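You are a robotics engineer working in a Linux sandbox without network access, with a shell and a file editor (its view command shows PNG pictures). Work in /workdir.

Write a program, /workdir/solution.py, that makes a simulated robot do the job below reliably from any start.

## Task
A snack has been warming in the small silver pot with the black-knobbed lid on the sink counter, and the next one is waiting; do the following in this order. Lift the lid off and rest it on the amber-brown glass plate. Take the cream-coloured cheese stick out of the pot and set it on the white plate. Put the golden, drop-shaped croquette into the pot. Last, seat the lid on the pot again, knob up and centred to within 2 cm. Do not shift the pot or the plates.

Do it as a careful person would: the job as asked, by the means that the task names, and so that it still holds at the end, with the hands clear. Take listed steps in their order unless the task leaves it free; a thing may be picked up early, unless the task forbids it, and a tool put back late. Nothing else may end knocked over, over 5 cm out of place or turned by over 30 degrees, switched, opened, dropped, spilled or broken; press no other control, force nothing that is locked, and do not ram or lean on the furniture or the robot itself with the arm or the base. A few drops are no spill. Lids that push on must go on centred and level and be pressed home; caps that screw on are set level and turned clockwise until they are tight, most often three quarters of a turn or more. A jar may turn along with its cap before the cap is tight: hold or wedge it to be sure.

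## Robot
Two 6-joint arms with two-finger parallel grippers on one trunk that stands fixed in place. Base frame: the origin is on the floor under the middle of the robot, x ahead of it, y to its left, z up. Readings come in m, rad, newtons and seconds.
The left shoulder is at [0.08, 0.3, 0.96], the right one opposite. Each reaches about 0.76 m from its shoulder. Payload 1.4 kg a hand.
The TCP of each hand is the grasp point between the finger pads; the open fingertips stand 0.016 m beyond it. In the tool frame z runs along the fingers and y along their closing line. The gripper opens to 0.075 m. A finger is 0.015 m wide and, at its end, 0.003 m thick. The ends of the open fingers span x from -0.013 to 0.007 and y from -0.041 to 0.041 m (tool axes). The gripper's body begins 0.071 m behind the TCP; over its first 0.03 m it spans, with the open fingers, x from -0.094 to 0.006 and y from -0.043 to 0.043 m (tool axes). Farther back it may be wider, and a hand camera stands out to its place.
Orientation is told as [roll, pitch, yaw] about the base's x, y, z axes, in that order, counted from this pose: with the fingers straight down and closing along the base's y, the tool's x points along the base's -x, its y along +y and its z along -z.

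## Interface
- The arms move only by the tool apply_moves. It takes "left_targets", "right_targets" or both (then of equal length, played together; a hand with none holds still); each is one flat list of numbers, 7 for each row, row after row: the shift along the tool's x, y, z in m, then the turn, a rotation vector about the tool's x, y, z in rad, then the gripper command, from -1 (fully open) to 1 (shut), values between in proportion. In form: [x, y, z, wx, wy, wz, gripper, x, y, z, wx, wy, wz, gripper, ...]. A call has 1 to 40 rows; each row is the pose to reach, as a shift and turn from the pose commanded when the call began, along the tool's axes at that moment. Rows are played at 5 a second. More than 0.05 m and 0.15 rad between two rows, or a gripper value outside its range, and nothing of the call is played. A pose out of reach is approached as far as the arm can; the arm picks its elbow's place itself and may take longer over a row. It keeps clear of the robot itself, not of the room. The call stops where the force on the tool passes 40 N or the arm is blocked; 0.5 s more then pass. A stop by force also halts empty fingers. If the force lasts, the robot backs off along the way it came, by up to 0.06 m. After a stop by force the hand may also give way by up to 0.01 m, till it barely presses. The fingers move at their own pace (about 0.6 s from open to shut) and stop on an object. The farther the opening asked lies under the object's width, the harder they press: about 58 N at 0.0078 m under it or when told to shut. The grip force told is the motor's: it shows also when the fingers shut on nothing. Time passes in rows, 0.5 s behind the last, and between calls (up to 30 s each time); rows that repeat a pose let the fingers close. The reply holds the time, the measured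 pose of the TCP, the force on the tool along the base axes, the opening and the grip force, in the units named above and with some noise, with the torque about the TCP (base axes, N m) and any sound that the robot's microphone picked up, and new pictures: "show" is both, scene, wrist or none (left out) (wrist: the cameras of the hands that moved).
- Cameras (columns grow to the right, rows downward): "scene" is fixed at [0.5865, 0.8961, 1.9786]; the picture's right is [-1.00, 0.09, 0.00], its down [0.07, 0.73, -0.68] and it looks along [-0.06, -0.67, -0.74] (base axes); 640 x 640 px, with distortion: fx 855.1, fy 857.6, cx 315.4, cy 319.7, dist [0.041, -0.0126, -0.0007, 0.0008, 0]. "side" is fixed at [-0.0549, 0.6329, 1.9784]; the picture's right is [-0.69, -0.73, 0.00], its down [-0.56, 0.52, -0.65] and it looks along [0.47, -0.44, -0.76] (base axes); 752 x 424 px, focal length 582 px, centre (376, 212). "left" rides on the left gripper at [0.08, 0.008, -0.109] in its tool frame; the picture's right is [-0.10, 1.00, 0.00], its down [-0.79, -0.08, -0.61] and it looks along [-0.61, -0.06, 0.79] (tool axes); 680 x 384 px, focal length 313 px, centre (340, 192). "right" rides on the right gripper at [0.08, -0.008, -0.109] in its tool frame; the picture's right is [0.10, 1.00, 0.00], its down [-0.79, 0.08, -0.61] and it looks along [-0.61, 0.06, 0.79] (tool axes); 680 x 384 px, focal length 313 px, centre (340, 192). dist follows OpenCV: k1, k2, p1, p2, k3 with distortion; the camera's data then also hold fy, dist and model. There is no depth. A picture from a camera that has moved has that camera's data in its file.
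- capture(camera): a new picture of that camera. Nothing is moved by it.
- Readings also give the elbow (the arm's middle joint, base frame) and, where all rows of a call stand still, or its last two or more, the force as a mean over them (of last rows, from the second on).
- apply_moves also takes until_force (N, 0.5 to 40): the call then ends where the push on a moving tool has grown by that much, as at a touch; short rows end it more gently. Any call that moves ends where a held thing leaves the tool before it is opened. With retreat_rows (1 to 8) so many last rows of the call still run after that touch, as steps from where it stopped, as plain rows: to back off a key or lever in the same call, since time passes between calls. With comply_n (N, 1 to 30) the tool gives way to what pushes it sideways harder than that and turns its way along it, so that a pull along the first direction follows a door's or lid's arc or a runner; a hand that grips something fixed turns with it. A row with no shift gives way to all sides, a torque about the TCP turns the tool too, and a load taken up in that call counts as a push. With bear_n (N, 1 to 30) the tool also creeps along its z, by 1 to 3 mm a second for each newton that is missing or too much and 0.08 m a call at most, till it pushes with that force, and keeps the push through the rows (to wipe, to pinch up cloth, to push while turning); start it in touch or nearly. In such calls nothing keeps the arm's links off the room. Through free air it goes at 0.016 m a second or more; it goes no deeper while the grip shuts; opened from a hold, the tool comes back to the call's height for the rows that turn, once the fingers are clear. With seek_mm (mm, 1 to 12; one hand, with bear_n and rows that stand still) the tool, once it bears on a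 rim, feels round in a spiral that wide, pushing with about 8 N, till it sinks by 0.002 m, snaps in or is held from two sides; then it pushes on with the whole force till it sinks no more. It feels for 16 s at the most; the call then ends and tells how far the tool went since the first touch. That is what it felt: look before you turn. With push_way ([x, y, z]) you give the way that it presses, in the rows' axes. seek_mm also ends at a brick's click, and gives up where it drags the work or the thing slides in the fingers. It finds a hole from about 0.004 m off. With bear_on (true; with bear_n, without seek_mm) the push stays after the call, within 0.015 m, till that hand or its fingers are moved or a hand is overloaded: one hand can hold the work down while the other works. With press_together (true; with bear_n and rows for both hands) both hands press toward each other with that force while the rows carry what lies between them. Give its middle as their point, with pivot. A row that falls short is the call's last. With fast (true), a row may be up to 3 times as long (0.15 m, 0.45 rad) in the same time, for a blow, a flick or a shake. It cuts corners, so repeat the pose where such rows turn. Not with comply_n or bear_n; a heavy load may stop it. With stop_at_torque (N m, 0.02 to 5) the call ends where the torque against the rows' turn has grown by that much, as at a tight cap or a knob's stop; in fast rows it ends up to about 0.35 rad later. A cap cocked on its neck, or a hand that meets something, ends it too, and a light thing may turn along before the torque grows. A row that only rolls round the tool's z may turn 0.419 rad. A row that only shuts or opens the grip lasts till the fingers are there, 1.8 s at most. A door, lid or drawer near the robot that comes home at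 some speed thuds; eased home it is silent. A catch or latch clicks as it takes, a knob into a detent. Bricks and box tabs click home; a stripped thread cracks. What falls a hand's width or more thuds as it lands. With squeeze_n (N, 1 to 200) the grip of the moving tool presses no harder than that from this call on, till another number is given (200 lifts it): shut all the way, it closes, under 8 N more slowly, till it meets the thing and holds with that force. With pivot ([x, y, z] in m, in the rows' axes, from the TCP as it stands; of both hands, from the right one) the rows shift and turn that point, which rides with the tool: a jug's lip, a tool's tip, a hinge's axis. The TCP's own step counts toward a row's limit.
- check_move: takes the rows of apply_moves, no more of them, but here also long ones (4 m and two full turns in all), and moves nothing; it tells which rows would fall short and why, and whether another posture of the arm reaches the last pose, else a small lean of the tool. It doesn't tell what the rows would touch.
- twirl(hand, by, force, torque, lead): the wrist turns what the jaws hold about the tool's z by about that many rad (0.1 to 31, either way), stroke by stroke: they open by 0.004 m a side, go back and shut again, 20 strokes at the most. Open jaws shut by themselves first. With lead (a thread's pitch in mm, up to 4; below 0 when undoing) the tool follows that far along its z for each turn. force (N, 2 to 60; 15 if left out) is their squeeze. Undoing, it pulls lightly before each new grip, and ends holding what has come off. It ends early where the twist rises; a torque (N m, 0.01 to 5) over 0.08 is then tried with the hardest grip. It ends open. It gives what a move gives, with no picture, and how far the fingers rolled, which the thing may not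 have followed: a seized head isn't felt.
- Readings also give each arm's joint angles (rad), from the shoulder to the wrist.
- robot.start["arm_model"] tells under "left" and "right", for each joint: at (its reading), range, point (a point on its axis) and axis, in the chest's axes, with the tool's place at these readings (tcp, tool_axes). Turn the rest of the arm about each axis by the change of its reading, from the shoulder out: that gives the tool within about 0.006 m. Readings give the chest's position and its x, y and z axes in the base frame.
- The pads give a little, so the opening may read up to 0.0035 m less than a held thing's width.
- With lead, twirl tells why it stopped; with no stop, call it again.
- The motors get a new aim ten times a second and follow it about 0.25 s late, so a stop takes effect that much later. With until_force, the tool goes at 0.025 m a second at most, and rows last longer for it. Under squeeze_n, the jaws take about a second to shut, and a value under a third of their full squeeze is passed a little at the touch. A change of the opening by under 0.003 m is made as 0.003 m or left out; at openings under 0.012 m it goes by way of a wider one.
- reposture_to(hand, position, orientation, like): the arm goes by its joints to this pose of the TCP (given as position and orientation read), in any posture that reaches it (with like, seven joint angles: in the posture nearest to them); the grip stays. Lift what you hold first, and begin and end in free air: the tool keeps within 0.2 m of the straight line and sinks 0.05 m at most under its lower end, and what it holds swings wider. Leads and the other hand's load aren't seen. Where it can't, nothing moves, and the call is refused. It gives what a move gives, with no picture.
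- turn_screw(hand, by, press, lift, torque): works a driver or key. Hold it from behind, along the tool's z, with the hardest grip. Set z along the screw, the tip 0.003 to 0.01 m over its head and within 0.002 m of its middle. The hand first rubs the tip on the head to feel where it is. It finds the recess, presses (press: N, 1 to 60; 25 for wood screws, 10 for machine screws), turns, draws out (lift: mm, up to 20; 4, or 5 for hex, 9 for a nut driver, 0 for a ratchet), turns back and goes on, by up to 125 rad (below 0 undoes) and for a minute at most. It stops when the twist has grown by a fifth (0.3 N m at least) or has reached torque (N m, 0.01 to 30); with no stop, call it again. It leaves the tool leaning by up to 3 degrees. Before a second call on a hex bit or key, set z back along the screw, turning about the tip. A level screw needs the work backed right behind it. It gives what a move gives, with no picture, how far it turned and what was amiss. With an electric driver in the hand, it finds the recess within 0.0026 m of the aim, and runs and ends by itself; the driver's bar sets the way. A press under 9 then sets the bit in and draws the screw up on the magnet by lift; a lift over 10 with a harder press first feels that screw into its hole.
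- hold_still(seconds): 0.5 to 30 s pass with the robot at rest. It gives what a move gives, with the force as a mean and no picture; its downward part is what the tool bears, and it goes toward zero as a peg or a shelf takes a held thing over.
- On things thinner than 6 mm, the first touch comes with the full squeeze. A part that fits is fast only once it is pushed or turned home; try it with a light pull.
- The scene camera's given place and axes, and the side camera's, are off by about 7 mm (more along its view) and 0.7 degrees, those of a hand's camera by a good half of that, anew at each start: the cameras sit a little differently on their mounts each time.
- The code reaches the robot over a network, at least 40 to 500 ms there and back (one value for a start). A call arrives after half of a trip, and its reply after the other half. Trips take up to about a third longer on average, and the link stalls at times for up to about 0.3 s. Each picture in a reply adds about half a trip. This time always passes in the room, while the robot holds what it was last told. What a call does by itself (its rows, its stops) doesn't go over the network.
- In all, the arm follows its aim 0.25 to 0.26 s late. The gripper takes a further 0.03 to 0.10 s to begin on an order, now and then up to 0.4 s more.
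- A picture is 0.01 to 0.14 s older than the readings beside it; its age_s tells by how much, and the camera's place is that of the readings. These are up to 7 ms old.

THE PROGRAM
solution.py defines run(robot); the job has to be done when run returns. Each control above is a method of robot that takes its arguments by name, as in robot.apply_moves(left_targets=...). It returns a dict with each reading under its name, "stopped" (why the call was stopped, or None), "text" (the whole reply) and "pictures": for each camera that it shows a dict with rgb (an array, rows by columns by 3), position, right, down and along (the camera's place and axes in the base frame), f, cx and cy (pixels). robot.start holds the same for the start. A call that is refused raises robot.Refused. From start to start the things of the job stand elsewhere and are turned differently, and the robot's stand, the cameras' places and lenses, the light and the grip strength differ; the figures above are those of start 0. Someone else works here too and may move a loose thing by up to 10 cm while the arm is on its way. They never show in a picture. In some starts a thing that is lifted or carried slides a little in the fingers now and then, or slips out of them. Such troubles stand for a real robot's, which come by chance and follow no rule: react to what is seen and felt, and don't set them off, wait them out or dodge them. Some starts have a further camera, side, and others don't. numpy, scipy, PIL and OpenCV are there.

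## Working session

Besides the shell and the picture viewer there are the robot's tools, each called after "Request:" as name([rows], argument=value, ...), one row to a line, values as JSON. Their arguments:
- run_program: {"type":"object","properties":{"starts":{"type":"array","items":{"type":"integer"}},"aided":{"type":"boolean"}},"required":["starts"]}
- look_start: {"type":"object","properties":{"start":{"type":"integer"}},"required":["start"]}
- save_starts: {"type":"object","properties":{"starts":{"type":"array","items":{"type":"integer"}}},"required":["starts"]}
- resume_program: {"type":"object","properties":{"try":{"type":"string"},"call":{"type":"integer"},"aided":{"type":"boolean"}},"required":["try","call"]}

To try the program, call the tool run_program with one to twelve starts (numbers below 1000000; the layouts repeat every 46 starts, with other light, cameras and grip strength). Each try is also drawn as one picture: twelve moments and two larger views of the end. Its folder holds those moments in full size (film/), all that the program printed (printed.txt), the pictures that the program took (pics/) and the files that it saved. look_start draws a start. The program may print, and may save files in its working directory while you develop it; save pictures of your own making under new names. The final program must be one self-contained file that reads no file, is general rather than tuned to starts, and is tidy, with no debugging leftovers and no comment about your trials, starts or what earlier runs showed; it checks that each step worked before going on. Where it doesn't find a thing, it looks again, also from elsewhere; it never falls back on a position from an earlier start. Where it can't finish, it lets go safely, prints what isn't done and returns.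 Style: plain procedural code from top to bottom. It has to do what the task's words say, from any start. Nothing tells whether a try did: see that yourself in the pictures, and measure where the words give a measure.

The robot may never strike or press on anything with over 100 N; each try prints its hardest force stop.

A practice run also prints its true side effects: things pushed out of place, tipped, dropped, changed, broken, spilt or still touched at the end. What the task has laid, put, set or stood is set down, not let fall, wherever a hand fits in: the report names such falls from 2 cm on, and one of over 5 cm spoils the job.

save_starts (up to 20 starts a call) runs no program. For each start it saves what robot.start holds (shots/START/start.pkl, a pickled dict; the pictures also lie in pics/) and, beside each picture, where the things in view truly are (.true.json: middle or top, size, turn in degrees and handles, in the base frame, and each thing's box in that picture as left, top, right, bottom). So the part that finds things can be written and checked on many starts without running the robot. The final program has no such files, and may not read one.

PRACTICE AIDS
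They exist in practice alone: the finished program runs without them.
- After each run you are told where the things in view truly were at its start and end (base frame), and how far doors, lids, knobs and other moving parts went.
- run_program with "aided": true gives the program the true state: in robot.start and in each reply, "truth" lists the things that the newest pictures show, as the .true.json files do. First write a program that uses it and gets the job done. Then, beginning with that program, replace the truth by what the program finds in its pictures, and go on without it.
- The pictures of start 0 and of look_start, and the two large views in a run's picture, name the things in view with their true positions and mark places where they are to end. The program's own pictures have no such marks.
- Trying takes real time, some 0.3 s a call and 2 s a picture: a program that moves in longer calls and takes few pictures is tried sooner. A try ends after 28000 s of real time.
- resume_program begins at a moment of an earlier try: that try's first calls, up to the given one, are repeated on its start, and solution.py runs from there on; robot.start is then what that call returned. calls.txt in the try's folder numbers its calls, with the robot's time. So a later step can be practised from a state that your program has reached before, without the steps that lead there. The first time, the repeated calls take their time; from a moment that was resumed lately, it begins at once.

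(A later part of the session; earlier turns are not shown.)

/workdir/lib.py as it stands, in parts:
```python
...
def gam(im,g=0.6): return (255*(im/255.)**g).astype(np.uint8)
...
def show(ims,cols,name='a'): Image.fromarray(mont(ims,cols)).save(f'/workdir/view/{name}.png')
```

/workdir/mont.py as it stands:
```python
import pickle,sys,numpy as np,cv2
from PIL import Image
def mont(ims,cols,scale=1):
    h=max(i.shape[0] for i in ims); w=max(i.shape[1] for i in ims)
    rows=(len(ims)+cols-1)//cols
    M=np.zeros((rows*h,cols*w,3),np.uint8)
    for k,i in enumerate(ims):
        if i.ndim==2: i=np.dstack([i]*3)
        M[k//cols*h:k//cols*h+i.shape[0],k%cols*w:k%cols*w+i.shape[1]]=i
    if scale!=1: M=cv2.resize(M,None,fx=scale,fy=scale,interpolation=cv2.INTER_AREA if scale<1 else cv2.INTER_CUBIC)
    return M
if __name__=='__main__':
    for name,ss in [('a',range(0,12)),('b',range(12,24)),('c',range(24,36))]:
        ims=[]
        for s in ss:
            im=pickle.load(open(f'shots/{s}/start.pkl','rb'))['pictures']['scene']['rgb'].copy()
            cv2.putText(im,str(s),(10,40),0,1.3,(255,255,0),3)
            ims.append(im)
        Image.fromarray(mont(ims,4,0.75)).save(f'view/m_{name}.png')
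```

Request:
run_program(starts=[254,255,256,257,258,259,260,261,262,263,264,265])

```text
start 254: the program ran to its end; ended at 249 s after 143 calls; force stops 0; side effects: none; picture: runs/037_start254/film.png
truly, at the start (base frame, m): small pot lid middle [0.494, -0.026, 1.022], turned -88.0 degrees; side plate middle [0.481, -0.343, 0.932], turned -87.0 degrees; curd cheese stick middle [0.493, -0.003, 0.961], turned -88.0 degrees; side plate middle [0.651, 0.22, 0.934], turned -166.0 degrees; chicken croquette middle [0.405, 0.224, 0.948], turned -169.0 degrees; small pot middle [0.494, -0.023, 0.958], turned 2.0 degrees; steel beaker middle [0.538, -0.197, 0.604], turned -88.0 degrees; enamel pot middle [0.538, -0.202, 0.56], turned -83.0 degrees; drinking glass middle [0.709, -0.224, 0.97], turned -88.0 degrees; drinking glass middle [0.712, -0.34, 0.97], turned -88.0 degrees; glass tray middle [0.73, -0.282, 0.93], turned -88.0 degrees
truly, at the end (base frame, m): small pot lid middle [0.495, -0.022, 1.013], turned -85.0 degrees; side plate middle [0.481, -0.343, 0.932], turned -87.0 degrees; curd cheese stick middle [0.63, 0.226, 0.964], turned -99.0 degrees; side plate middle [0.651, 0.22, 0.934], turned -166.0 degrees; chicken croquette middle [0.505, -0.032, 0.952], turned 168.0 degrees; small pot middle [0.495, -0.022, 0.958], turned 1.0 degrees
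The lid has to be taken once more to get to its place.
Done.

start 255: the program ran to its end; ended at 296 s after 172 calls; force stops 0; side effects: none; picture: runs/037_start255/film.png
truly, at the start (base frame, m): small pot lid middle [0.453, -0.026, 1.022], turned -94.0 degrees; side plate middle [0.386, -0.26, 0.932], turned 85.0 degrees; curd cheese stick middle [0.455, -0.002, 0.961], turned -94.0 degrees; side plate middle [0.648, 0.277, 0.934], turned -22.0 degrees; chicken croquette middle [0.377, 0.14, 0.948], turned -79.0 degrees; small pot middle [0.453, -0.023, 0.958], turned -4.0 degrees; drinking glass middle [0.64, -0.36, 0.97], turned -94.0 degrees
truly, at the end (base frame, m): small pot lid middle [0.455, -0.022, 1.013], turned -85.0 degrees; side plate middle [0.386, -0.26, 0.932], turned 85.0 degrees; curd cheese stick middle [0.64, 0.28, 0.964], turned -91.0 degrees; side plate middle [0.648, 0.277, 0.934], turned -22.0 degrees; chicken croquette middle [0.467, -0.032, 0.952], turned -91.0 degrees; small pot middle [0.454, -0.023, 0.958], turned -4.0 degrees; drinking glass middle [0.64, -0.36, 0.97], turned -94.0 degrees; drinking glass middle [0.648, -0.244, 0.97], turned -94.0 degrees; glass tray middle [0.664, -0.303, 0.93], turned -94.0 degrees
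Setback: no way to set the cheese stick down as it is held.
Setback: stopped in row 5 (right hand): the held thing left the tool; the commanded pose is now the measured one.
Done.

start 256: the program ran to its end; ended at 220 s after 128 calls; force stops 0; side effects: none; picture: runs/037_start256/film.png
truly, at the start (base frame, m): small pot lid middle [0.57, 0.01, 1.022], turned -86.0 degrees; side plate middle [0.559, -0.304, 0.932], turned -150.0 degrees; curd cheese stick middle [0.568, 0.034, 0.961], turned -86.0 degrees; side plate middle [0.705, 0.246, 0.934], turned -51.0 degrees; chicken croquette middle [0.463, 0.162, 0.948], turned -85.0 degrees; small pot middle [0.57, 0.013, 0.958], turned 4.0 degrees
truly, at the end (base frame, m): small pot lid middle [0.568, 0.015, 1.013], turned -73.0 degrees; side plate middle [0.559, -0.304, 0.932], turned -150.0 degrees; curd cheese stick middle [0.678, 0.255, 0.964], turned -93.0 degrees; side plate middle [0.705, 0.246, 0.934], turned -51.0 degrees; chicken croquette middle [0.606, 0.003, 0.952], turned -97.0 degrees; small pot middle [0.57, 0.014, 0.958], turned 4.0 degrees
Done.

start 257: the program ran to its end; ended at 235 s after 122 calls; force stops 0; side effects: none; picture: runs/037_start257/film.png
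truly, at the start (base frame, m): small pot lid middle [0.617, -0.087, 1.022], turned -96.0 degrees; side plate middle [0.562, -0.319, 0.932], turned 91.0 degrees; curd cheese stick middle [0.619, -0.064, 0.961], turned -96.0 degrees; side plate middle [0.73, 0.276, 0.934], turned 38.0 degrees; chicken croquette middle [0.559, 0.138, 0.948], turned -174.0 degrees; small pot middle [0.617, -0.084, 0.958], turned -6.0 degrees; steel beaker middle [0.637, -0.262, 0.604], turned -96.0 degrees
truly, at the end (base frame, m): small pot lid middle [0.616, -0.085, 1.013], turned -100.0 degrees; side plate middle [0.562, -0.319, 0.932], turned 91.0 degrees; curd cheese stick middle [0.719, 0.284, 0.964], turned -93.0 degrees; side plate middle [0.73, 0.276, 0.934], turned 38.0 degrees; chicken croquette middle [0.643, -0.069, 0.952], turned 168.0 degrees; small pot middle [0.618, -0.085, 0.958], turned -5.0 degrees
Done.

start 258: the program ran to its end; ended at 215 s after 124 calls; force stops 0; side effects: none; picture: runs/037_start258/film.png
truly, at the start (base frame, m): small pot lid middle [0.555, 0.015, 1.022], turned -88.0 degrees; side plate middle [0.544, -0.296, 0.932], turned 3.0 degrees; curd cheese stick middle [0.554, 0.039, 0.961], turned -88.0 degrees; side plate middle [0.615, 0.356, 0.934], turned -122.0 degrees; chicken croquette middle [0.466, 0.266, 0.948], turned 153.0 degrees; small pot middle [0.554, 0.019, 0.958], turned 2.0 degrees; steel beaker middle [0.601, -0.155, 0.604], turned -88.0 degrees
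truly, at the end (base frame, m): small pot lid middle [0.555, 0.02, 1.013], turned -75.0 degrees; side plate middle [0.544, -0.296, 0.932], turned 3.0 degrees; curd cheese stick middle [0.583, 0.357, 0.967], turned -84.0 degrees; side plate middle [0.615, 0.356, 0.934], turned -122.0 degrees; chicken croquette middle [0.585, 0.004, 0.952], turned 127.0 degrees; small pot middle [0.556, 0.019, 0.958], turned 3.0 degrees
Done.

start 259: the program ran to its end; ended at 265 s after 148 calls; force stops 0; side effects: none; picture: runs/037_start259/film.png
truly, at the start (base frame, m): small pot lid middle [0.571, -0.02, 1.022], turned -86.0 degrees; side plate middle [0.555, -0.247, 0.932], turned -94.0 degrees; curd cheese stick middle [0.57, 0.004, 0.961], turned -86.0 degrees; side plate middle [0.681, 0.326, 0.934], turned -115.0 degrees; chicken croquette middle [0.475, 0.27, 0.948], turned 18.0 degrees; small pot middle [0.571, -0.017, 0.958], turned 4.0 degrees; steel beaker middle [0.622, -0.189, 0.604], turned -86.0 degrees
truly, at the end (base frame, m): small pot lid middle [0.572, -0.017, 1.013], turned -77.0 degrees; side plate middle [0.555, -0.247, 0.932], turned -94.0 degrees; curd cheese stick middle [0.657, 0.325, 0.964], turned -89.0 degrees; side plate middle [0.681, 0.326, 0.934], turned -115.0 degrees; chicken croquette middle [0.604, -0.039, 0.952], turned -10.0 degrees; small pot middle [0.574, -0.016, 0.958], turned 4.0 degrees
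The lid has to be taken once more to get to its place.
Done.

start 260: the program ran to its end; ended at 251 s after 125 calls; force stops 0; side effects: none; picture: runs/037_start260/film.png
truly, at the start (base frame, m): small pot lid middle [0.535, 0.275, 1.022], turned -51.0 degrees; side plate middle [0.648, 0.088, 0.932], turned 126.0 degrees; curd cheese stick middle [0.52, 0.293, 0.961], turned -51.0 degrees; side plate middle [0.505, 0.591, 0.934], turned -87.0 degrees; chicken croquette middle [0.399, 0.338, 0.948], turned 113.0 degrees; small pot middle [0.533, 0.277, 0.958], turned 39.0 degrees; flat lid middle [0.59, 0.381, 0.652], turned -51.0 degrees; big pot middle [0.59, 0.381, 0.588], turned 29.0 degrees
truly, at the end (base frame, m): small pot lid middle [0.534, 0.278, 1.013], turned -47.0 degrees; side plate middle [0.648, 0.088, 0.932], turned 127.0 degrees; curd cheese stick middle [0.505, 0.591, 0.964], turned -56.0 degrees; side plate middle [0.505, 0.591, 0.934], turned -87.0 degrees; chicken croquette middle [0.536, 0.275, 0.952], turned 104.0 degrees; small pot middle [0.536, 0.277, 0.958], turned 39.0 degrees
Done.

start 261: the program ran to its end; ended at 306 s after 140 calls; force stops 0; side effects: none; picture: runs/037_start261/film.png
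truly, at the start (base frame, m): small pot lid middle [0.692, -0.106, 1.022], turned -88.0 degrees; side plate middle [0.662, -0.285, 0.932], turned 178.0 degrees; curd cheese stick middle [0.691, -0.082, 0.961], turned -88.0 degrees; side plate middle [0.819, 0.213, 0.934], turned -37.0 degrees; chicken croquette middle [0.605, 0.009, 0.948], turned -35.0 degrees; small pot middle [0.691, -0.103, 0.958], turned 2.0 degrees; steel beaker middle [0.737, -0.276, 0.604], turned -88.0 degrees
truly, at the end (base frame, m): small pot lid middle [0.691, -0.105, 1.013], turned -81.0 degrees; side plate middle [0.662, -0.285, 0.932], turned 178.0 degrees; curd cheese stick middle [0.806, 0.211, 0.945], turned 20.0 degrees; side plate middle [0.818, 0.213, 0.934], turned -37.0 degrees; chicken croquette middle [0.713, -0.096, 0.952], turned -35.0 degrees; small pot middle [0.693, -0.104, 0.958], turned 4.0 degrees
The cheese stick has to be taken once more to get to its place.
Done.

start 262: the program ran to its end; ended at 217 s after 122 calls; force stops 0; side effects: none; picture: runs/037_start262/film.png
truly, at the start (base frame, m): small pot lid middle [0.55, -0.017, 1.022], turned -86.0 degrees; side plate middle [0.548, -0.255, 0.932], turned 82.0 degrees; curd cheese stick middle [0.549, 0.006, 0.961], turned -86.0 degrees; side plate middle [0.671, 0.197, 0.934], turned 20.0 degrees; chicken croquette middle [0.462, 0.106, 0.948], turned 162.0 degrees; small pot middle [0.55, -0.014, 0.958], turned 4.0 degrees; steel beaker middle [0.602, -0.186, 0.604], turned -86.0 degrees
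truly, at the end (base frame, m): small pot lid middle [0.549, -0.016, 1.013], turned -80.0 degrees; side plate middle [0.548, -0.255, 0.932], turned 82.0 degrees; curd cheese stick middle [0.665, 0.198, 0.964], turned -100.0 degrees; side plate middle [0.671, 0.197, 0.934], turned 20.0 degrees; chicken croquette middle [0.578, -0.031, 0.952], turned 156.0 degrees; small pot middle [0.551, -0.015, 0.958], turned 5.0 degrees
Done.

start 263: the program ran to its end; ended at 236 s after 128 calls; force stops 0; side effects: none; picture: runs/037_start263/film.png
truly, at the start (base frame, m): small pot lid middle [0.646, -0.095, 1.022], turned -85.0 degrees; side plate middle [0.635, -0.346, 0.932], turned -67.0 degrees; curd cheese stick middle [0.643, -0.071, 0.961], turned -85.0 degrees; side plate middle [0.668, 0.266, 0.934], turned 94.0 degrees; chicken croquette middle [0.54, 0.211, 0.948], turned -161.0 degrees; small pot middle [0.645, -0.091, 0.958], turned 5.0 degrees; steel beaker middle [0.701, -0.262, 0.604], turned -85.0 degrees
truly, at the end (base frame, m): small pot lid middle [0.643, -0.093, 1.013], turned -79.0 degrees; side plate middle [0.639, -0.348, 0.932], turned -65.0 degrees; curd cheese stick middle [0.666, 0.267, 0.964], turned -94.0 degrees; side plate middle [0.668, 0.266, 0.934], turned 94.0 degrees; chicken croquette middle [0.666, -0.075, 0.952], turned 162.0 degrees; small pot middle [0.645, -0.092, 0.958], turned 6.0 degrees
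Done.

start 264: the program ran to its end; ended at 218 s after 130 calls; force stops 0; side effects: none; picture: runs/037_start264/film.png
truly, at the start (base frame, m): small pot lid middle [0.589, -0.033, 1.022], turned -90.0 degrees; side plate middle [0.547, -0.292, 0.932], turned -99.0 degrees; curd cheese stick middle [0.589, -0.01, 0.961], turned -90.0 degrees; side plate middle [0.644, 0.28, 0.934], turned 177.0 degrees; chicken croquette middle [0.505, 0.099, 0.948], turned 97.0 degrees; small pot middle [0.589, -0.03, 0.958], turned 0.0 degrees; steel beaker middle [0.628, -0.205, 0.604], turned -90.0 degrees
truly, at the end (base frame, m): small pot lid middle [0.589, -0.03, 1.013], turned -78.0 degrees; side plate middle [0.549, -0.291, 0.932], turned -100.0 degrees; curd cheese stick middle [0.638, 0.276, 0.964], turned -92.0 degrees; side plate middle [0.644, 0.28, 0.934], turned 177.0 degrees; chicken croquette middle [0.622, -0.012, 0.952], turned 83.0 degrees; small pot middle [0.59, -0.03, 0.958], turned 1.0 degrees
Done.

start 265: the program ran to its end; ended at 258 s after 146 calls; force stops 0; side effects: none; picture: runs/037_start265/film.png
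truly, at the start (base frame, m): small pot lid middle [0.594, -0.021, 1.022], turned -91.0 degrees; side plate middle [0.56, -0.231, 0.932], turned -21.0 degrees; curd cheese stick middle [0.594, 0.003, 0.961], turned -91.0 degrees; side plate middle [0.691, 0.317, 0.934], turned -115.0 degrees; chicken croquette middle [0.516, 0.305, 0.948], turned 63.0 degrees; small pot middle [0.594, -0.018, 0.958], turned -1.0 degrees
truly, at the end (base frame, m): small pot lid middle [0.596, -0.015, 1.013], turned -78.0 degrees; side plate middle [0.56, -0.231, 0.932], turned -21.0 degrees; curd cheese stick middle [0.687, 0.316, 0.964], turned -89.0 degrees; side plate middle [0.691, 0.317, 0.934], turned -115.0 degrees; chicken croquette middle [0.625, -0.032, 0.952], turned 32.0 degrees; small pot middle [0.598, -0.015, 0.958], turned 0.0 degrees
The lid has to be taken once more to get to its place.
Done.
```

Request:
run_program(starts=[266,267,268,269,270,271,272,273,274,275])

```text
start 266: the program ran to its end; ended at 224 s after 125 calls; force stops 0; side effects: none; picture: runs/038_start266/film.png
truly, at the start (base frame, m): small pot lid middle [0.52, -0.091, 1.022], turned -89.0 degrees; side plate middle [0.5, -0.324, 0.932], turned -85.0 degrees; curd cheese stick middle [0.52, -0.068, 0.961], turned -89.0 degrees; side plate middle [0.689, 0.137, 0.934], turned 112.0 degrees; chicken croquette middle [0.434, 0.155, 0.948], turned -60.0 degrees; small pot middle [0.52, -0.088, 0.958], turned 1.0 degrees; steel beaker middle [0.564, -0.262, 0.604], turned -89.0 degrees; enamel pot middle [0.564, -0.267, 0.56], turned -84.0 degrees; drinking glass middle [0.734, -0.291, 0.97], turned -89.0 degrees
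truly, at the end (base frame, m): small pot lid middle [0.522, -0.089, 1.013], turned -80.0 degrees; side plate middle [0.5, -0.325, 0.932], turned -85.0 degrees; curd cheese stick middle [0.681, 0.14, 0.964], turned -105.0 degrees; side plate middle [0.689, 0.137, 0.934], turned 112.0 degrees; chicken croquette middle [0.531, -0.085, 0.952], turned -81.0 degrees; small pot middle [0.523, -0.087, 0.958], turned 1.0 degrees
Done.

start 267: the program ran to its end; ended at 222 s after 125 calls; force stops 0; side effects: none; picture: runs/038_start267/film.png
truly, at the start (base frame, m): small pot lid middle [0.586, 0.036, 1.022], turned -84.0 degrees; side plate middle [0.584, -0.214, 0.932], turned -19.0 degrees; curd cheese stick middle [0.583, 0.06, 0.961], turned -84.0 degrees; side plate middle [0.612, 0.393, 0.934], turned 25.0 degrees; chicken croquette middle [0.496, 0.243, 0.948], turned -86.0 degrees; small pot middle [0.585, 0.039, 0.958], turned 6.0 degrees; steel beaker middle [0.643, -0.131, 0.604], turned -84.0 degrees; drinking glass middle [0.828, -0.26, 0.97], turned -84.0 degrees; enamel pot middle [0.644, -0.135, 0.56], turned -79.0 degrees
truly, at the end (base frame, m): small pot lid middle [0.583, 0.04, 1.013], turned -72.0 degrees; side plate middle [0.584, -0.214, 0.932], turned -19.0 degrees; curd cheese stick middle [0.609, 0.391, 0.964], turned -80.0 degrees; side plate middle [0.612, 0.393, 0.934], turned 25.0 degrees; chicken croquette middle [0.617, 0.026, 0.952], turned -106.0 degrees; small pot middle [0.585, 0.04, 0.958], turned 6.0 degrees
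Done.

start 268: the program ran to its end; ended at 209 s after 126 calls; force stops 0; side effects: none; picture: runs/038_start268/film.png
truly, at the start (base frame, m): small pot lid middle [0.536, 0.002, 1.022], turned -91.0 degrees; side plate middle [0.513, -0.252, 0.932], turned 99.0 degrees; curd cheese stick middle [0.536, 0.026, 0.961], turned -91.0 degrees; side plate middle [0.64, 0.263, 0.934], turned 129.0 degrees; chicken croquette middle [0.447, 0.193, 0.948], turned 151.0 degrees; small pot middle [0.536, 0.005, 0.958], turned -1.0 degrees; steel beaker middle [0.572, -0.171, 0.604], turned -91.0 degrees; enamel pot middle [0.572, -0.176, 0.56], turned -86.0 degrees; drinking glass middle [0.739, -0.322, 0.97], turned -91.0 degrees
truly, at the end (base frame, m): small pot lid middle [0.536, 0.005, 1.013], turned -78.0 degrees; side plate middle [0.513, -0.252, 0.932], turned 99.0 degrees; curd cheese stick middle [0.621, 0.253, 0.964], turned -93.0 degrees; side plate middle [0.64, 0.263, 0.934], turned 129.0 degrees; chicken croquette middle [0.56, 0.021, 0.952], turned 134.0 degrees; small pot middle [0.537, 0.005, 0.958], turned 0.0 degrees
Done.

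start 269: the program ran to its end; ended at 300 s after 141 calls; force stops 0; side effects: none; picture: runs/038_start269/film.png
truly, at the start (base frame, m): small pot lid middle [0.55, -0.033, 1.022], turned -85.0 degrees; side plate middle [0.544, -0.272, 0.932], turned -179.0 degrees; curd cheese stick middle [0.548, -0.009, 0.961], turned -85.0 degrees; side plate middle [0.681, 0.227, 0.934], turned -87.0 degrees; chicken croquette middle [0.48, 0.078, 0.948], turned 96.0 degrees; small pot middle [0.55, -0.029, 0.958], turned 5.0 degrees; steel beaker middle [0.605, -0.2, 0.604], turned -85.0 degrees
truly, at the end (base frame, m): small pot lid middle [0.551, -0.03, 1.013], turned -82.0 degrees; side plate middle [0.544, -0.272, 0.932], turned -179.0 degrees; curd cheese stick middle [0.677, 0.228, 0.964], turned -97.0 degrees; side plate middle [0.681, 0.227, 0.934], turned -87.0 degrees; chicken croquette middle [0.58, -0.047, 0.952], turned 86.0 degrees; small pot middle [0.553, -0.03, 0.958], turned 6.0 degrees
The lid has to be taken once more to get to its place.
Done.

start 270: the program ran to its end; ended at 260 s after 157 calls; force stops 0; side effects: none; picture: runs/038_start270/film.png
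truly, at the start (base frame, m): small pot lid middle [0.473, 0.006, 1.022], turned -94.0 degrees; side plate middle [0.44, -0.224, 0.932], turned 7.0 degrees; curd cheese stick middle [0.474, 0.029, 0.961], turned -94.0 degrees; side plate middle [0.597, 0.303, 0.934], turned -10.0 degrees; chicken croquette middle [0.515, 0.118, 0.948], turned -85.0 degrees; small pot middle [0.473, 0.009, 0.958], turned -4.0 degrees
truly, at the end (base frame, m): small pot lid middle [0.472, 0.008, 1.013], turned -94.0 degrees; side plate middle [0.44, -0.225, 0.932], turned 7.0 degrees; curd cheese stick middle [0.594, 0.302, 0.964], turned -89.0 degrees; side plate middle [0.597, 0.303, 0.934], turned -10.0 degrees; chicken croquette middle [0.482, 0.003, 0.952], turned -59.0 degrees; small pot middle [0.474, 0.009, 0.958], turned -3.0 degrees; drinking glass middle [0.662, -0.327, 0.97], turned -94.0 degrees; drinking glass middle [0.669, -0.211, 0.97], turned -94.0 degrees
Setback: no way to set the cheese stick down as it is held.
Done.

start 271: the program ran to its end; ended at 212 s after 121 calls; force stops 0; side effects: none; picture: runs/038_start271/film.png
truly, at the start (base frame, m): small pot lid middle [0.563, 0.045, 1.022], turned -89.0 degrees; side plate middle [0.569, -0.251, 0.932], turned 1.0 degrees; curd cheese stick middle [0.562, 0.069, 0.961], turned -89.0 degrees; side plate middle [0.695, 0.36, 0.934], turned -134.0 degrees; chicken croquette middle [0.462, 0.279, 0.948], turned -148.0 degrees; small pot middle [0.563, 0.048, 0.958], turned 1.0 degrees
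truly, at the end (base frame, m): small pot lid middle [0.563, 0.05, 1.013], turned -82.0 degrees; side plate middle [0.569, -0.251, 0.932], turned 1.0 degrees; curd cheese stick middle [0.691, 0.349, 0.964], turned -85.0 degrees; side plate middle [0.695, 0.36, 0.934], turned -134.0 degrees; chicken croquette middle [0.58, 0.044, 0.952], turned -173.0 degrees; small pot middle [0.565, 0.051, 0.958], turned 1.0 degrees
Done.

start 272: the program ran to its end; ended at 240 s after 125 calls; force stops 0; side effects: none; picture: runs/038_start272/film.png
truly, at the start (base frame, m): small pot lid middle [0.588, 0.088, 1.022], turned -88.0 degrees; side plate middle [0.58, -0.234, 0.932], turned 105.0 degrees; curd cheese stick middle [0.587, 0.111, 0.961], turned -88.0 degrees; side plate middle [0.696, 0.354, 0.934], turned 113.0 degrees; chicken croquette middle [0.507, 0.305, 0.948], turned 35.0 degrees; small pot middle [0.588, 0.091, 0.958], turned 2.0 degrees
truly, at the end (base frame, m): small pot lid middle [0.585, 0.091, 1.013], turned -80.0 degrees; side plate middle [0.579, -0.233, 0.932], turned 105.0 degrees; curd cheese stick middle [0.673, 0.354, 0.964], turned -85.0 degrees; side plate middle [0.696, 0.354, 0.934], turned 113.0 degrees; chicken croquette middle [0.617, 0.08, 0.952], turned 4.0 degrees; small pot middle [0.587, 0.092, 0.958], turned 1.0 degrees
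Done.

start 273: the program ran to its end; ended at 201 s after 122 calls; force stops 0; side effects: none; picture: runs/038_start273/film.png
truly, at the start (base frame, m): small pot lid middle [0.571, -0.063, 1.022], turned -91.0 degrees; side plate middle [0.546, -0.294, 0.932], turned -106.0 degrees; curd cheese stick middle [0.571, -0.039, 0.961], turned -91.0 degrees; side plate middle [0.678, 0.284, 0.934], turned -113.0 degrees; chicken croquette middle [0.485, 0.159, 0.948], turned 126.0 degrees; small pot middle [0.571, -0.059, 0.958], turned -1.0 degrees; steel beaker middle [0.609, -0.235, 0.604], turned -91.0 degrees
truly, at the end (base frame, m): small pot lid middle [0.571, -0.06, 1.013], turned -77.0 degrees; side plate middle [0.546, -0.294, 0.932], turned -106.0 degrees; curd cheese stick middle [0.673, 0.28, 0.964], turned -92.0 degrees; side plate middle [0.678, 0.284, 0.934], turned -113.0 degrees; chicken croquette middle [0.585, -0.054, 0.952], turned 106.0 degrees; small pot middle [0.573, -0.06, 0.958], turned 0.0 degrees
Done.

start 274: the program ran to its end; ended at 225 s after 124 calls; force stops 0; side effects: curd cheese stick was let fall 3 cm into its place; picture: runs/038_start274/film.png
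truly, at the start (base frame, m): small pot lid middle [0.479, -0.086, 1.022], turned -97.0 degrees; side plate middle [0.419, -0.397, 0.932], turned 179.0 degrees; curd cheese stick middle [0.482, -0.062, 0.961], turned -97.0 degrees; side plate middle [0.614, 0.145, 0.934], turned 20.0 degrees; chicken croquette middle [0.426, 0.048, 0.948], turned -140.0 degrees; small pot middle [0.48, -0.082, 0.958], turned -7.0 degrees; drinking glass middle [0.65, -0.428, 0.97], turned -97.0 degrees
truly, at the end (base frame, m): small pot lid middle [0.48, -0.082, 1.013], turned -84.0 degrees; side plate middle [0.419, -0.397, 0.932], turned 179.0 degrees; curd cheese stick middle [0.623, 0.142, 0.943], turned -110.0 degrees; side plate middle [0.614, 0.145, 0.934], turned 20.0 degrees; chicken croquette middle [0.48, -0.082, 0.952], turned -156.0 degrees; small pot middle [0.481, -0.082, 0.958], turned -7.0 degrees; drinking glass middle [0.664, -0.313, 0.97], turned -97.0 degrees; drinking glass middle [0.65, -0.428, 0.97], turned -97.0 degrees
Done.

start 275: the program ran to its end; ended at 223 s after 131 calls; force stops 0; side effects: none; picture: runs/038_start275/film.png
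truly, at the start (base frame, m): small pot lid middle [0.63, -0.042, 1.022], turned -91.0 degrees; side plate middle [0.59, -0.27, 0.932], turned -98.0 degrees; curd cheese stick middle [0.63, -0.018, 0.961], turned -91.0 degrees; side plate middle [0.828, 0.182, 0.934], turned 92.0 degrees; chicken croquette middle [0.556, 0.133, 0.948], turned -2.0 degrees; small pot middle [0.63, -0.038, 0.958], turned -1.0 degrees; steel beaker middle [0.667, -0.214, 0.604], turned -91.0 degrees; enamel pot middle [0.667, -0.219, 0.56], turned -86.0 degrees; drinking glass middle [0.834, -0.365, 0.97], turned -91.0 degrees
truly, at the end (base frame, m): small pot lid middle [0.627, -0.04, 1.013], turned -83.0 degrees; side plate middle [0.589, -0.269, 0.932], turned -98.0 degrees; curd cheese stick middle [0.8, 0.192, 0.964], turned -115.0 degrees; side plate middle [0.828, 0.182, 0.934], turned 92.0 degrees; chicken croquette middle [0.649, -0.023, 0.952], turned -18.0 degrees; small pot middle [0.629, -0.038, 0.958], turned -1.0 degrees
Done.
```

```bash
cd /workdir; ls runs/038_start274/pics | grep png | tr '\n' ' '; echo; sed -n 36,66p runs/038_start274/calls.txt | tr '\n' ';'; ls runs/038_start274/film
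```

```text
000_left.png 000_right.png 000_scene.png 000_side.png 006_scene.png 007_side.png 010_right.png 012_right.png 013_scene.png 014_left.png 015_side.png 017_right.png 020_right.png 028_scene.png 029_side.png 030_right.png 039_right.png 043_left.png 045_left.png 046_scene.png 047_right.png 048_side.png 050_left.png 053_left.png 055_left.png 058_left.png 066_scene.png 067_left.png 080_left.png 084_right.png 086_right.png 087_scene.png 088_left.png 089_side.png 091_right.png 093_right.png 101_scene.png 102_right.png 111_right.png 113_right.png 116_right.png 118_right.png 119_scene.png 120_left.png 121_side.png 123_right.png 125_right.png 133_scene.png 134_right.png 145_right.png 
36 69.1 s apply_moves;37 69.3 s capture;38 69.9 s capture;39 70.4 s capture;40 71.0 s capture;41 74.6 s apply_moves;42 74.8 s capture;43 77.4 s apply_moves;44 77.6 s capture;45 79.2 s apply_moves;46 79.4 s capture;47 83.5 s apply_moves;48 83.7 s capture;49 86.4 s apply_moves;50 87.6 s apply_moves;51 91.5 s apply_moves;52 95.4 s apply_moves;53 100.1 s apply_moves;54 100.3 s capture;55 100.7 s capture;56 102.5 s apply_moves;57 104.3 s apply_moves;58 105.6 s apply_moves;59 106.9 s apply_moves;60 108.2 s apply_moves;61 109.5 s apply_moves;62 110.8 s apply_moves;63 112.9 s apply_moves;64 115.7 s apply_moves;65 117.2 s apply_moves;66 117.4 s capture;00_0s.png
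01_23s.png
02_41s.png
03_54s.png
04_70s.png
05_92s.png
06_100s.png
07_127s.png
08_153s.png
09_174s.png
10_200s.png
11_225s.png
```

View /workdir/runs/038_start274/film.png

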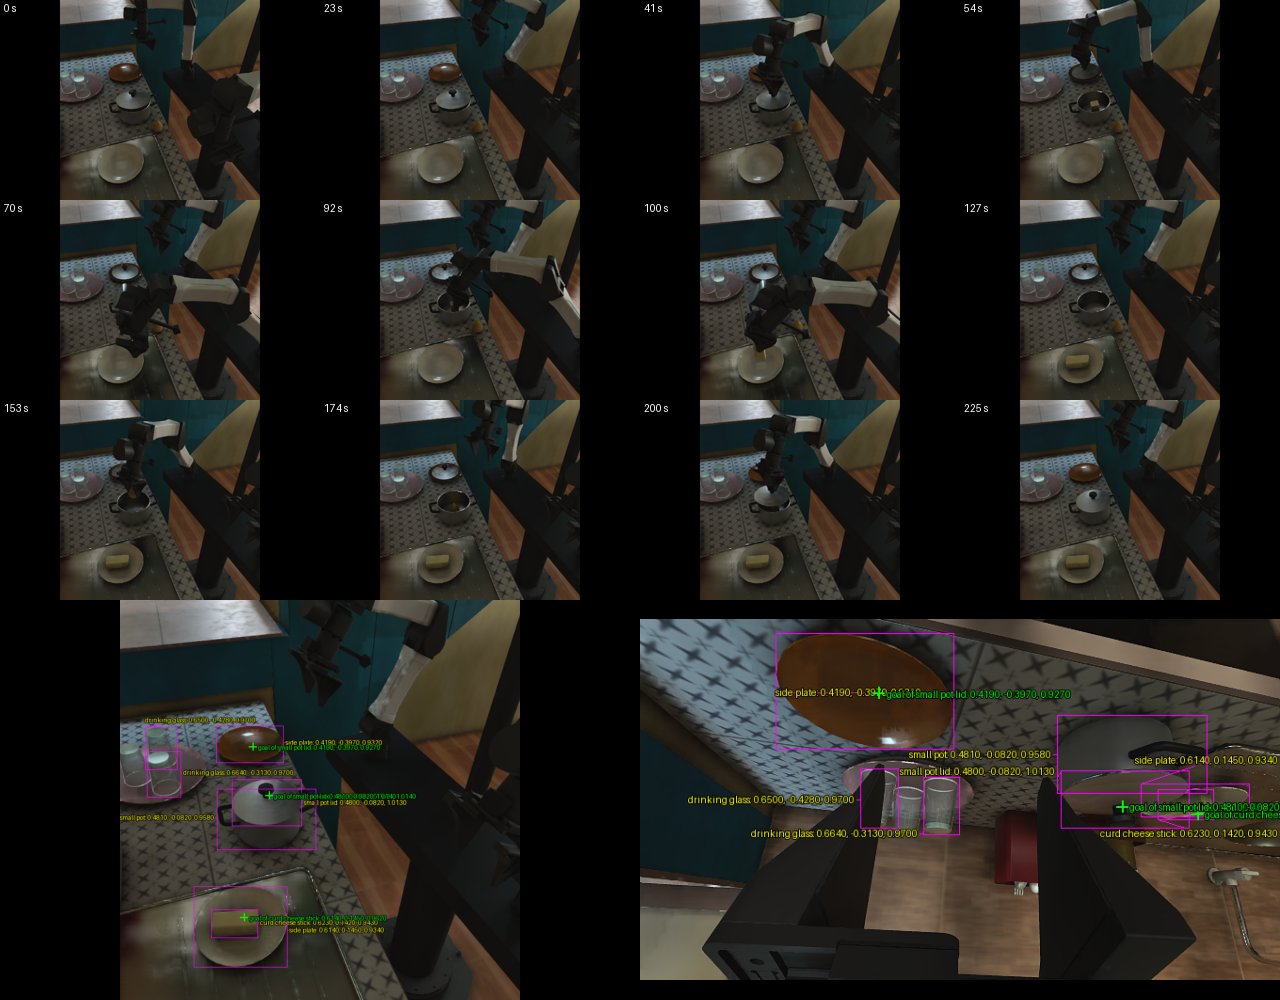

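```bash
cd /workdir && for r in 037_start255 038_start270 036_start244; do echo $r; ls runs/$r/pics | grep png | sed -n 22,42p | tr '\n' ' '; echo; done; cat lib.py
```

```text
037_start255
051_left.png 054_left.png 056_left.png 059_left.png 067_scene.png 068_left.png 080_left.png 083_left.png 085_left.png 086_scene.png 087_right.png 088_side.png 090_left.png 093_left.png 095_left.png 097_left.png 105_scene.png 106_left.png 114_left.png 116_left.png 118_left.png 
038_start270
051_left.png 054_left.png 056_left.png 059_left.png 067_scene.png 068_left.png 077_left.png 080_left.png 082_left.png 083_scene.png 084_right.png 085_side.png 087_left.png 090_left.png 092_left.png 094_left.png 103_scene.png 104_left.png 111_left.png 113_left.png 115_left.png 
036_start244
048_side.png 051_right.png 053_right.png 056_right.png 059_right.png 068_scene.png 069_right.png 077_right.png 080_right.png 082_right.png 085_right.png 086_scene.png 087_left.png 088_side.png 090_right.png 093_right.png 101_scene.png 102_right.png 110_right.png 112_right.png 115_right.png 
import glob as _g
for _f in sorted(_g.glob('/workdir/src/[0-9]*.py')): exec(compile(open(_f).read(),_f,'exec'))
import pickle,glob,time,sys
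from PIL import Image
from mont import mont
np.set_printoptions(linewidth=200,precision=3,suppress=True)
def gam(im,g=0.6): return (255*(im/255.)**g).astype(np.uint8)
def crop(rgb,view,parts,fits,centre,rad,size=260,text='',flip=False):
    mid=project(view,centre); s=rad/length(centre-view.origin)*view.focal[0]; z=size/2/s
    M=np.array([[z,0,size/2-z*mid[0]],[0,z,size/2-z*mid[1]]]); g=gam(rgb); g[view.free<.5,2]=130
    im=cv2.warpAffine(g,M,(size,size),flags=cv2.INTER_CUBIC)
    for f,c in zip(fits,[(0,255,0),(255,0,0),(0,200,255)]):
        for p,P,N in outlines(view,parts,f.centre,f.axes):
            for u in project(view,f.centre+P): cv2.circle(im,tuple(int(np.clip(round(x),-999,9999)) for x in M@[*u,1]),1,c,-1)
    if flip: im=im[::-1,::-1].copy()
    for i,t in enumerate(text.split('\n')): cv2.putText(im,t,(2,14+15*i),0,.45,(0,0,0),3); cv2.putText(im,t,(2,14+15*i),0,.45,(255,255,0),1)
    return im
def show(ims,cols,name='a'): Image.fromarray(mont(ims,cols)).save(f'/workdir/view/{name}.png')
```

```bash
cd /workdir && cat > e2.py <<'E'
from lib import *
ims=[]
for r,ns in (('038_start274',(58,66,67)),('037_start255',(67,68,106)),('038_start270',(67,68,104)),('036_start244',(59,68,69))):
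    for n in ns:
        f=glob.glob('runs/%s/pics/%03d_*.png'%(r,n))[0]; im=gam(np.array(Image.open(f).convert('RGB')),.7)
        if 'scene' in f: im=im[230:530,120:520]
        else: im=im[::-1,::-1][:,84:596]
        im=cv2.resize(im,(480,360),interpolation=cv2.INTER_AREA); cv2.putText(im,r[4:]+' '+f.split('/')[-1][:-4],(4,18),0,.6,(255,255,0),2); ims.append(im)
show(ims,3)
E
OMP_NUM_THREADS=1 python e2.py
```

```text
(no output)
```

View /workdir/view/a.png

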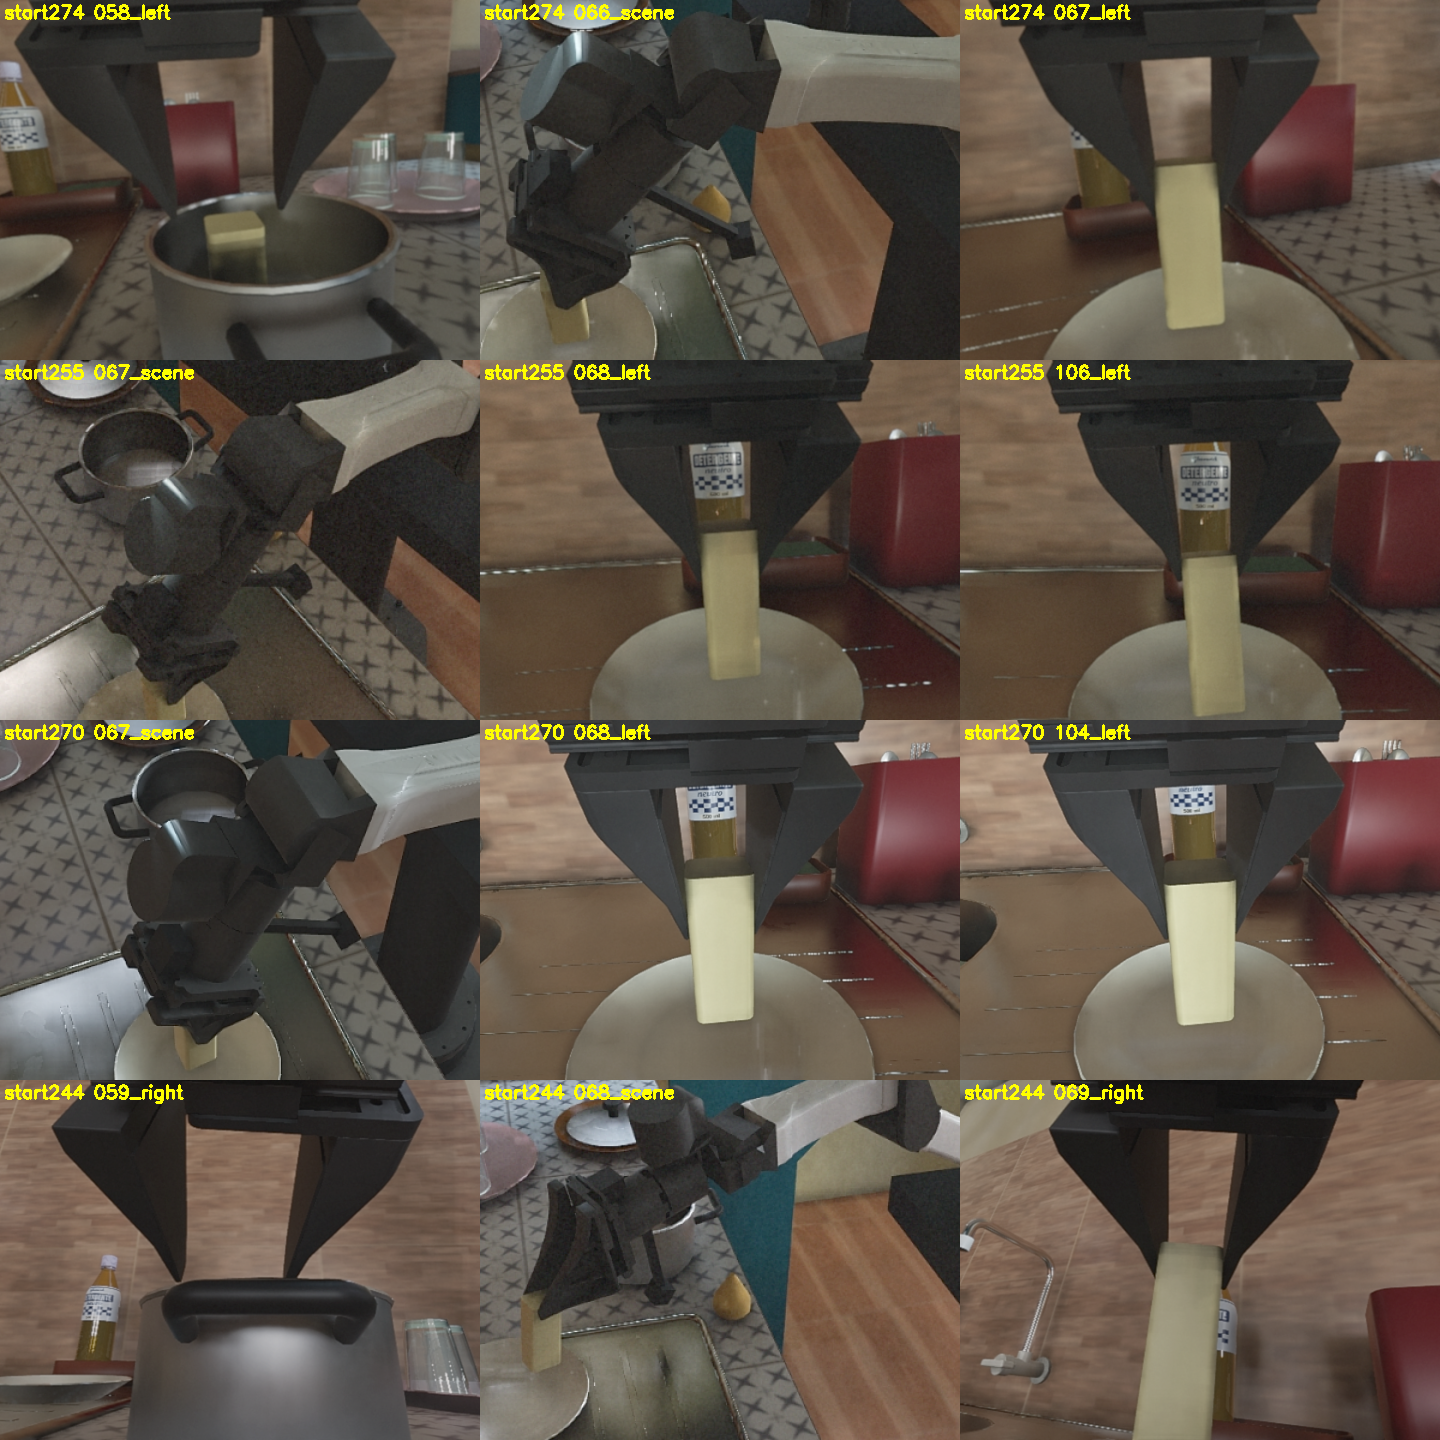

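```bash
cd /workdir && md5sum solution.py /tmp/final_v2.py && md5sum runs/03[5-8]_start*/solution.py | cut -d' ' -f1 | sort | uniq -c && grep -nE "open\(|truth|pickle|np\.load|imread|imwrite" solution.py; echo "slips:"; grep -l "left the tool" runs/03[5-8]_start*/printed.txt | wc -l; echo "lid retaken:"; grep -l "The lid has to" runs/03[5-8]_start*/printed.txt | wc -l; echo "stick retaken:"; grep -l "cheese stick" runs/03[5-8]_start*/printed.txt
```

```text
3f7aa0e553791167f53841f905945adc  solution.py
3f7aa0e553791167f53841f905945adc  /tmp/final_v2.py
     46 3f7aa0e553791167f53841f905945adc
slips:
4
lid retaken:
8
stick retaken:
runs/037_start255/printed.txt
runs/037_start261/printed.txt
runs/038_start270/printed.txt
```

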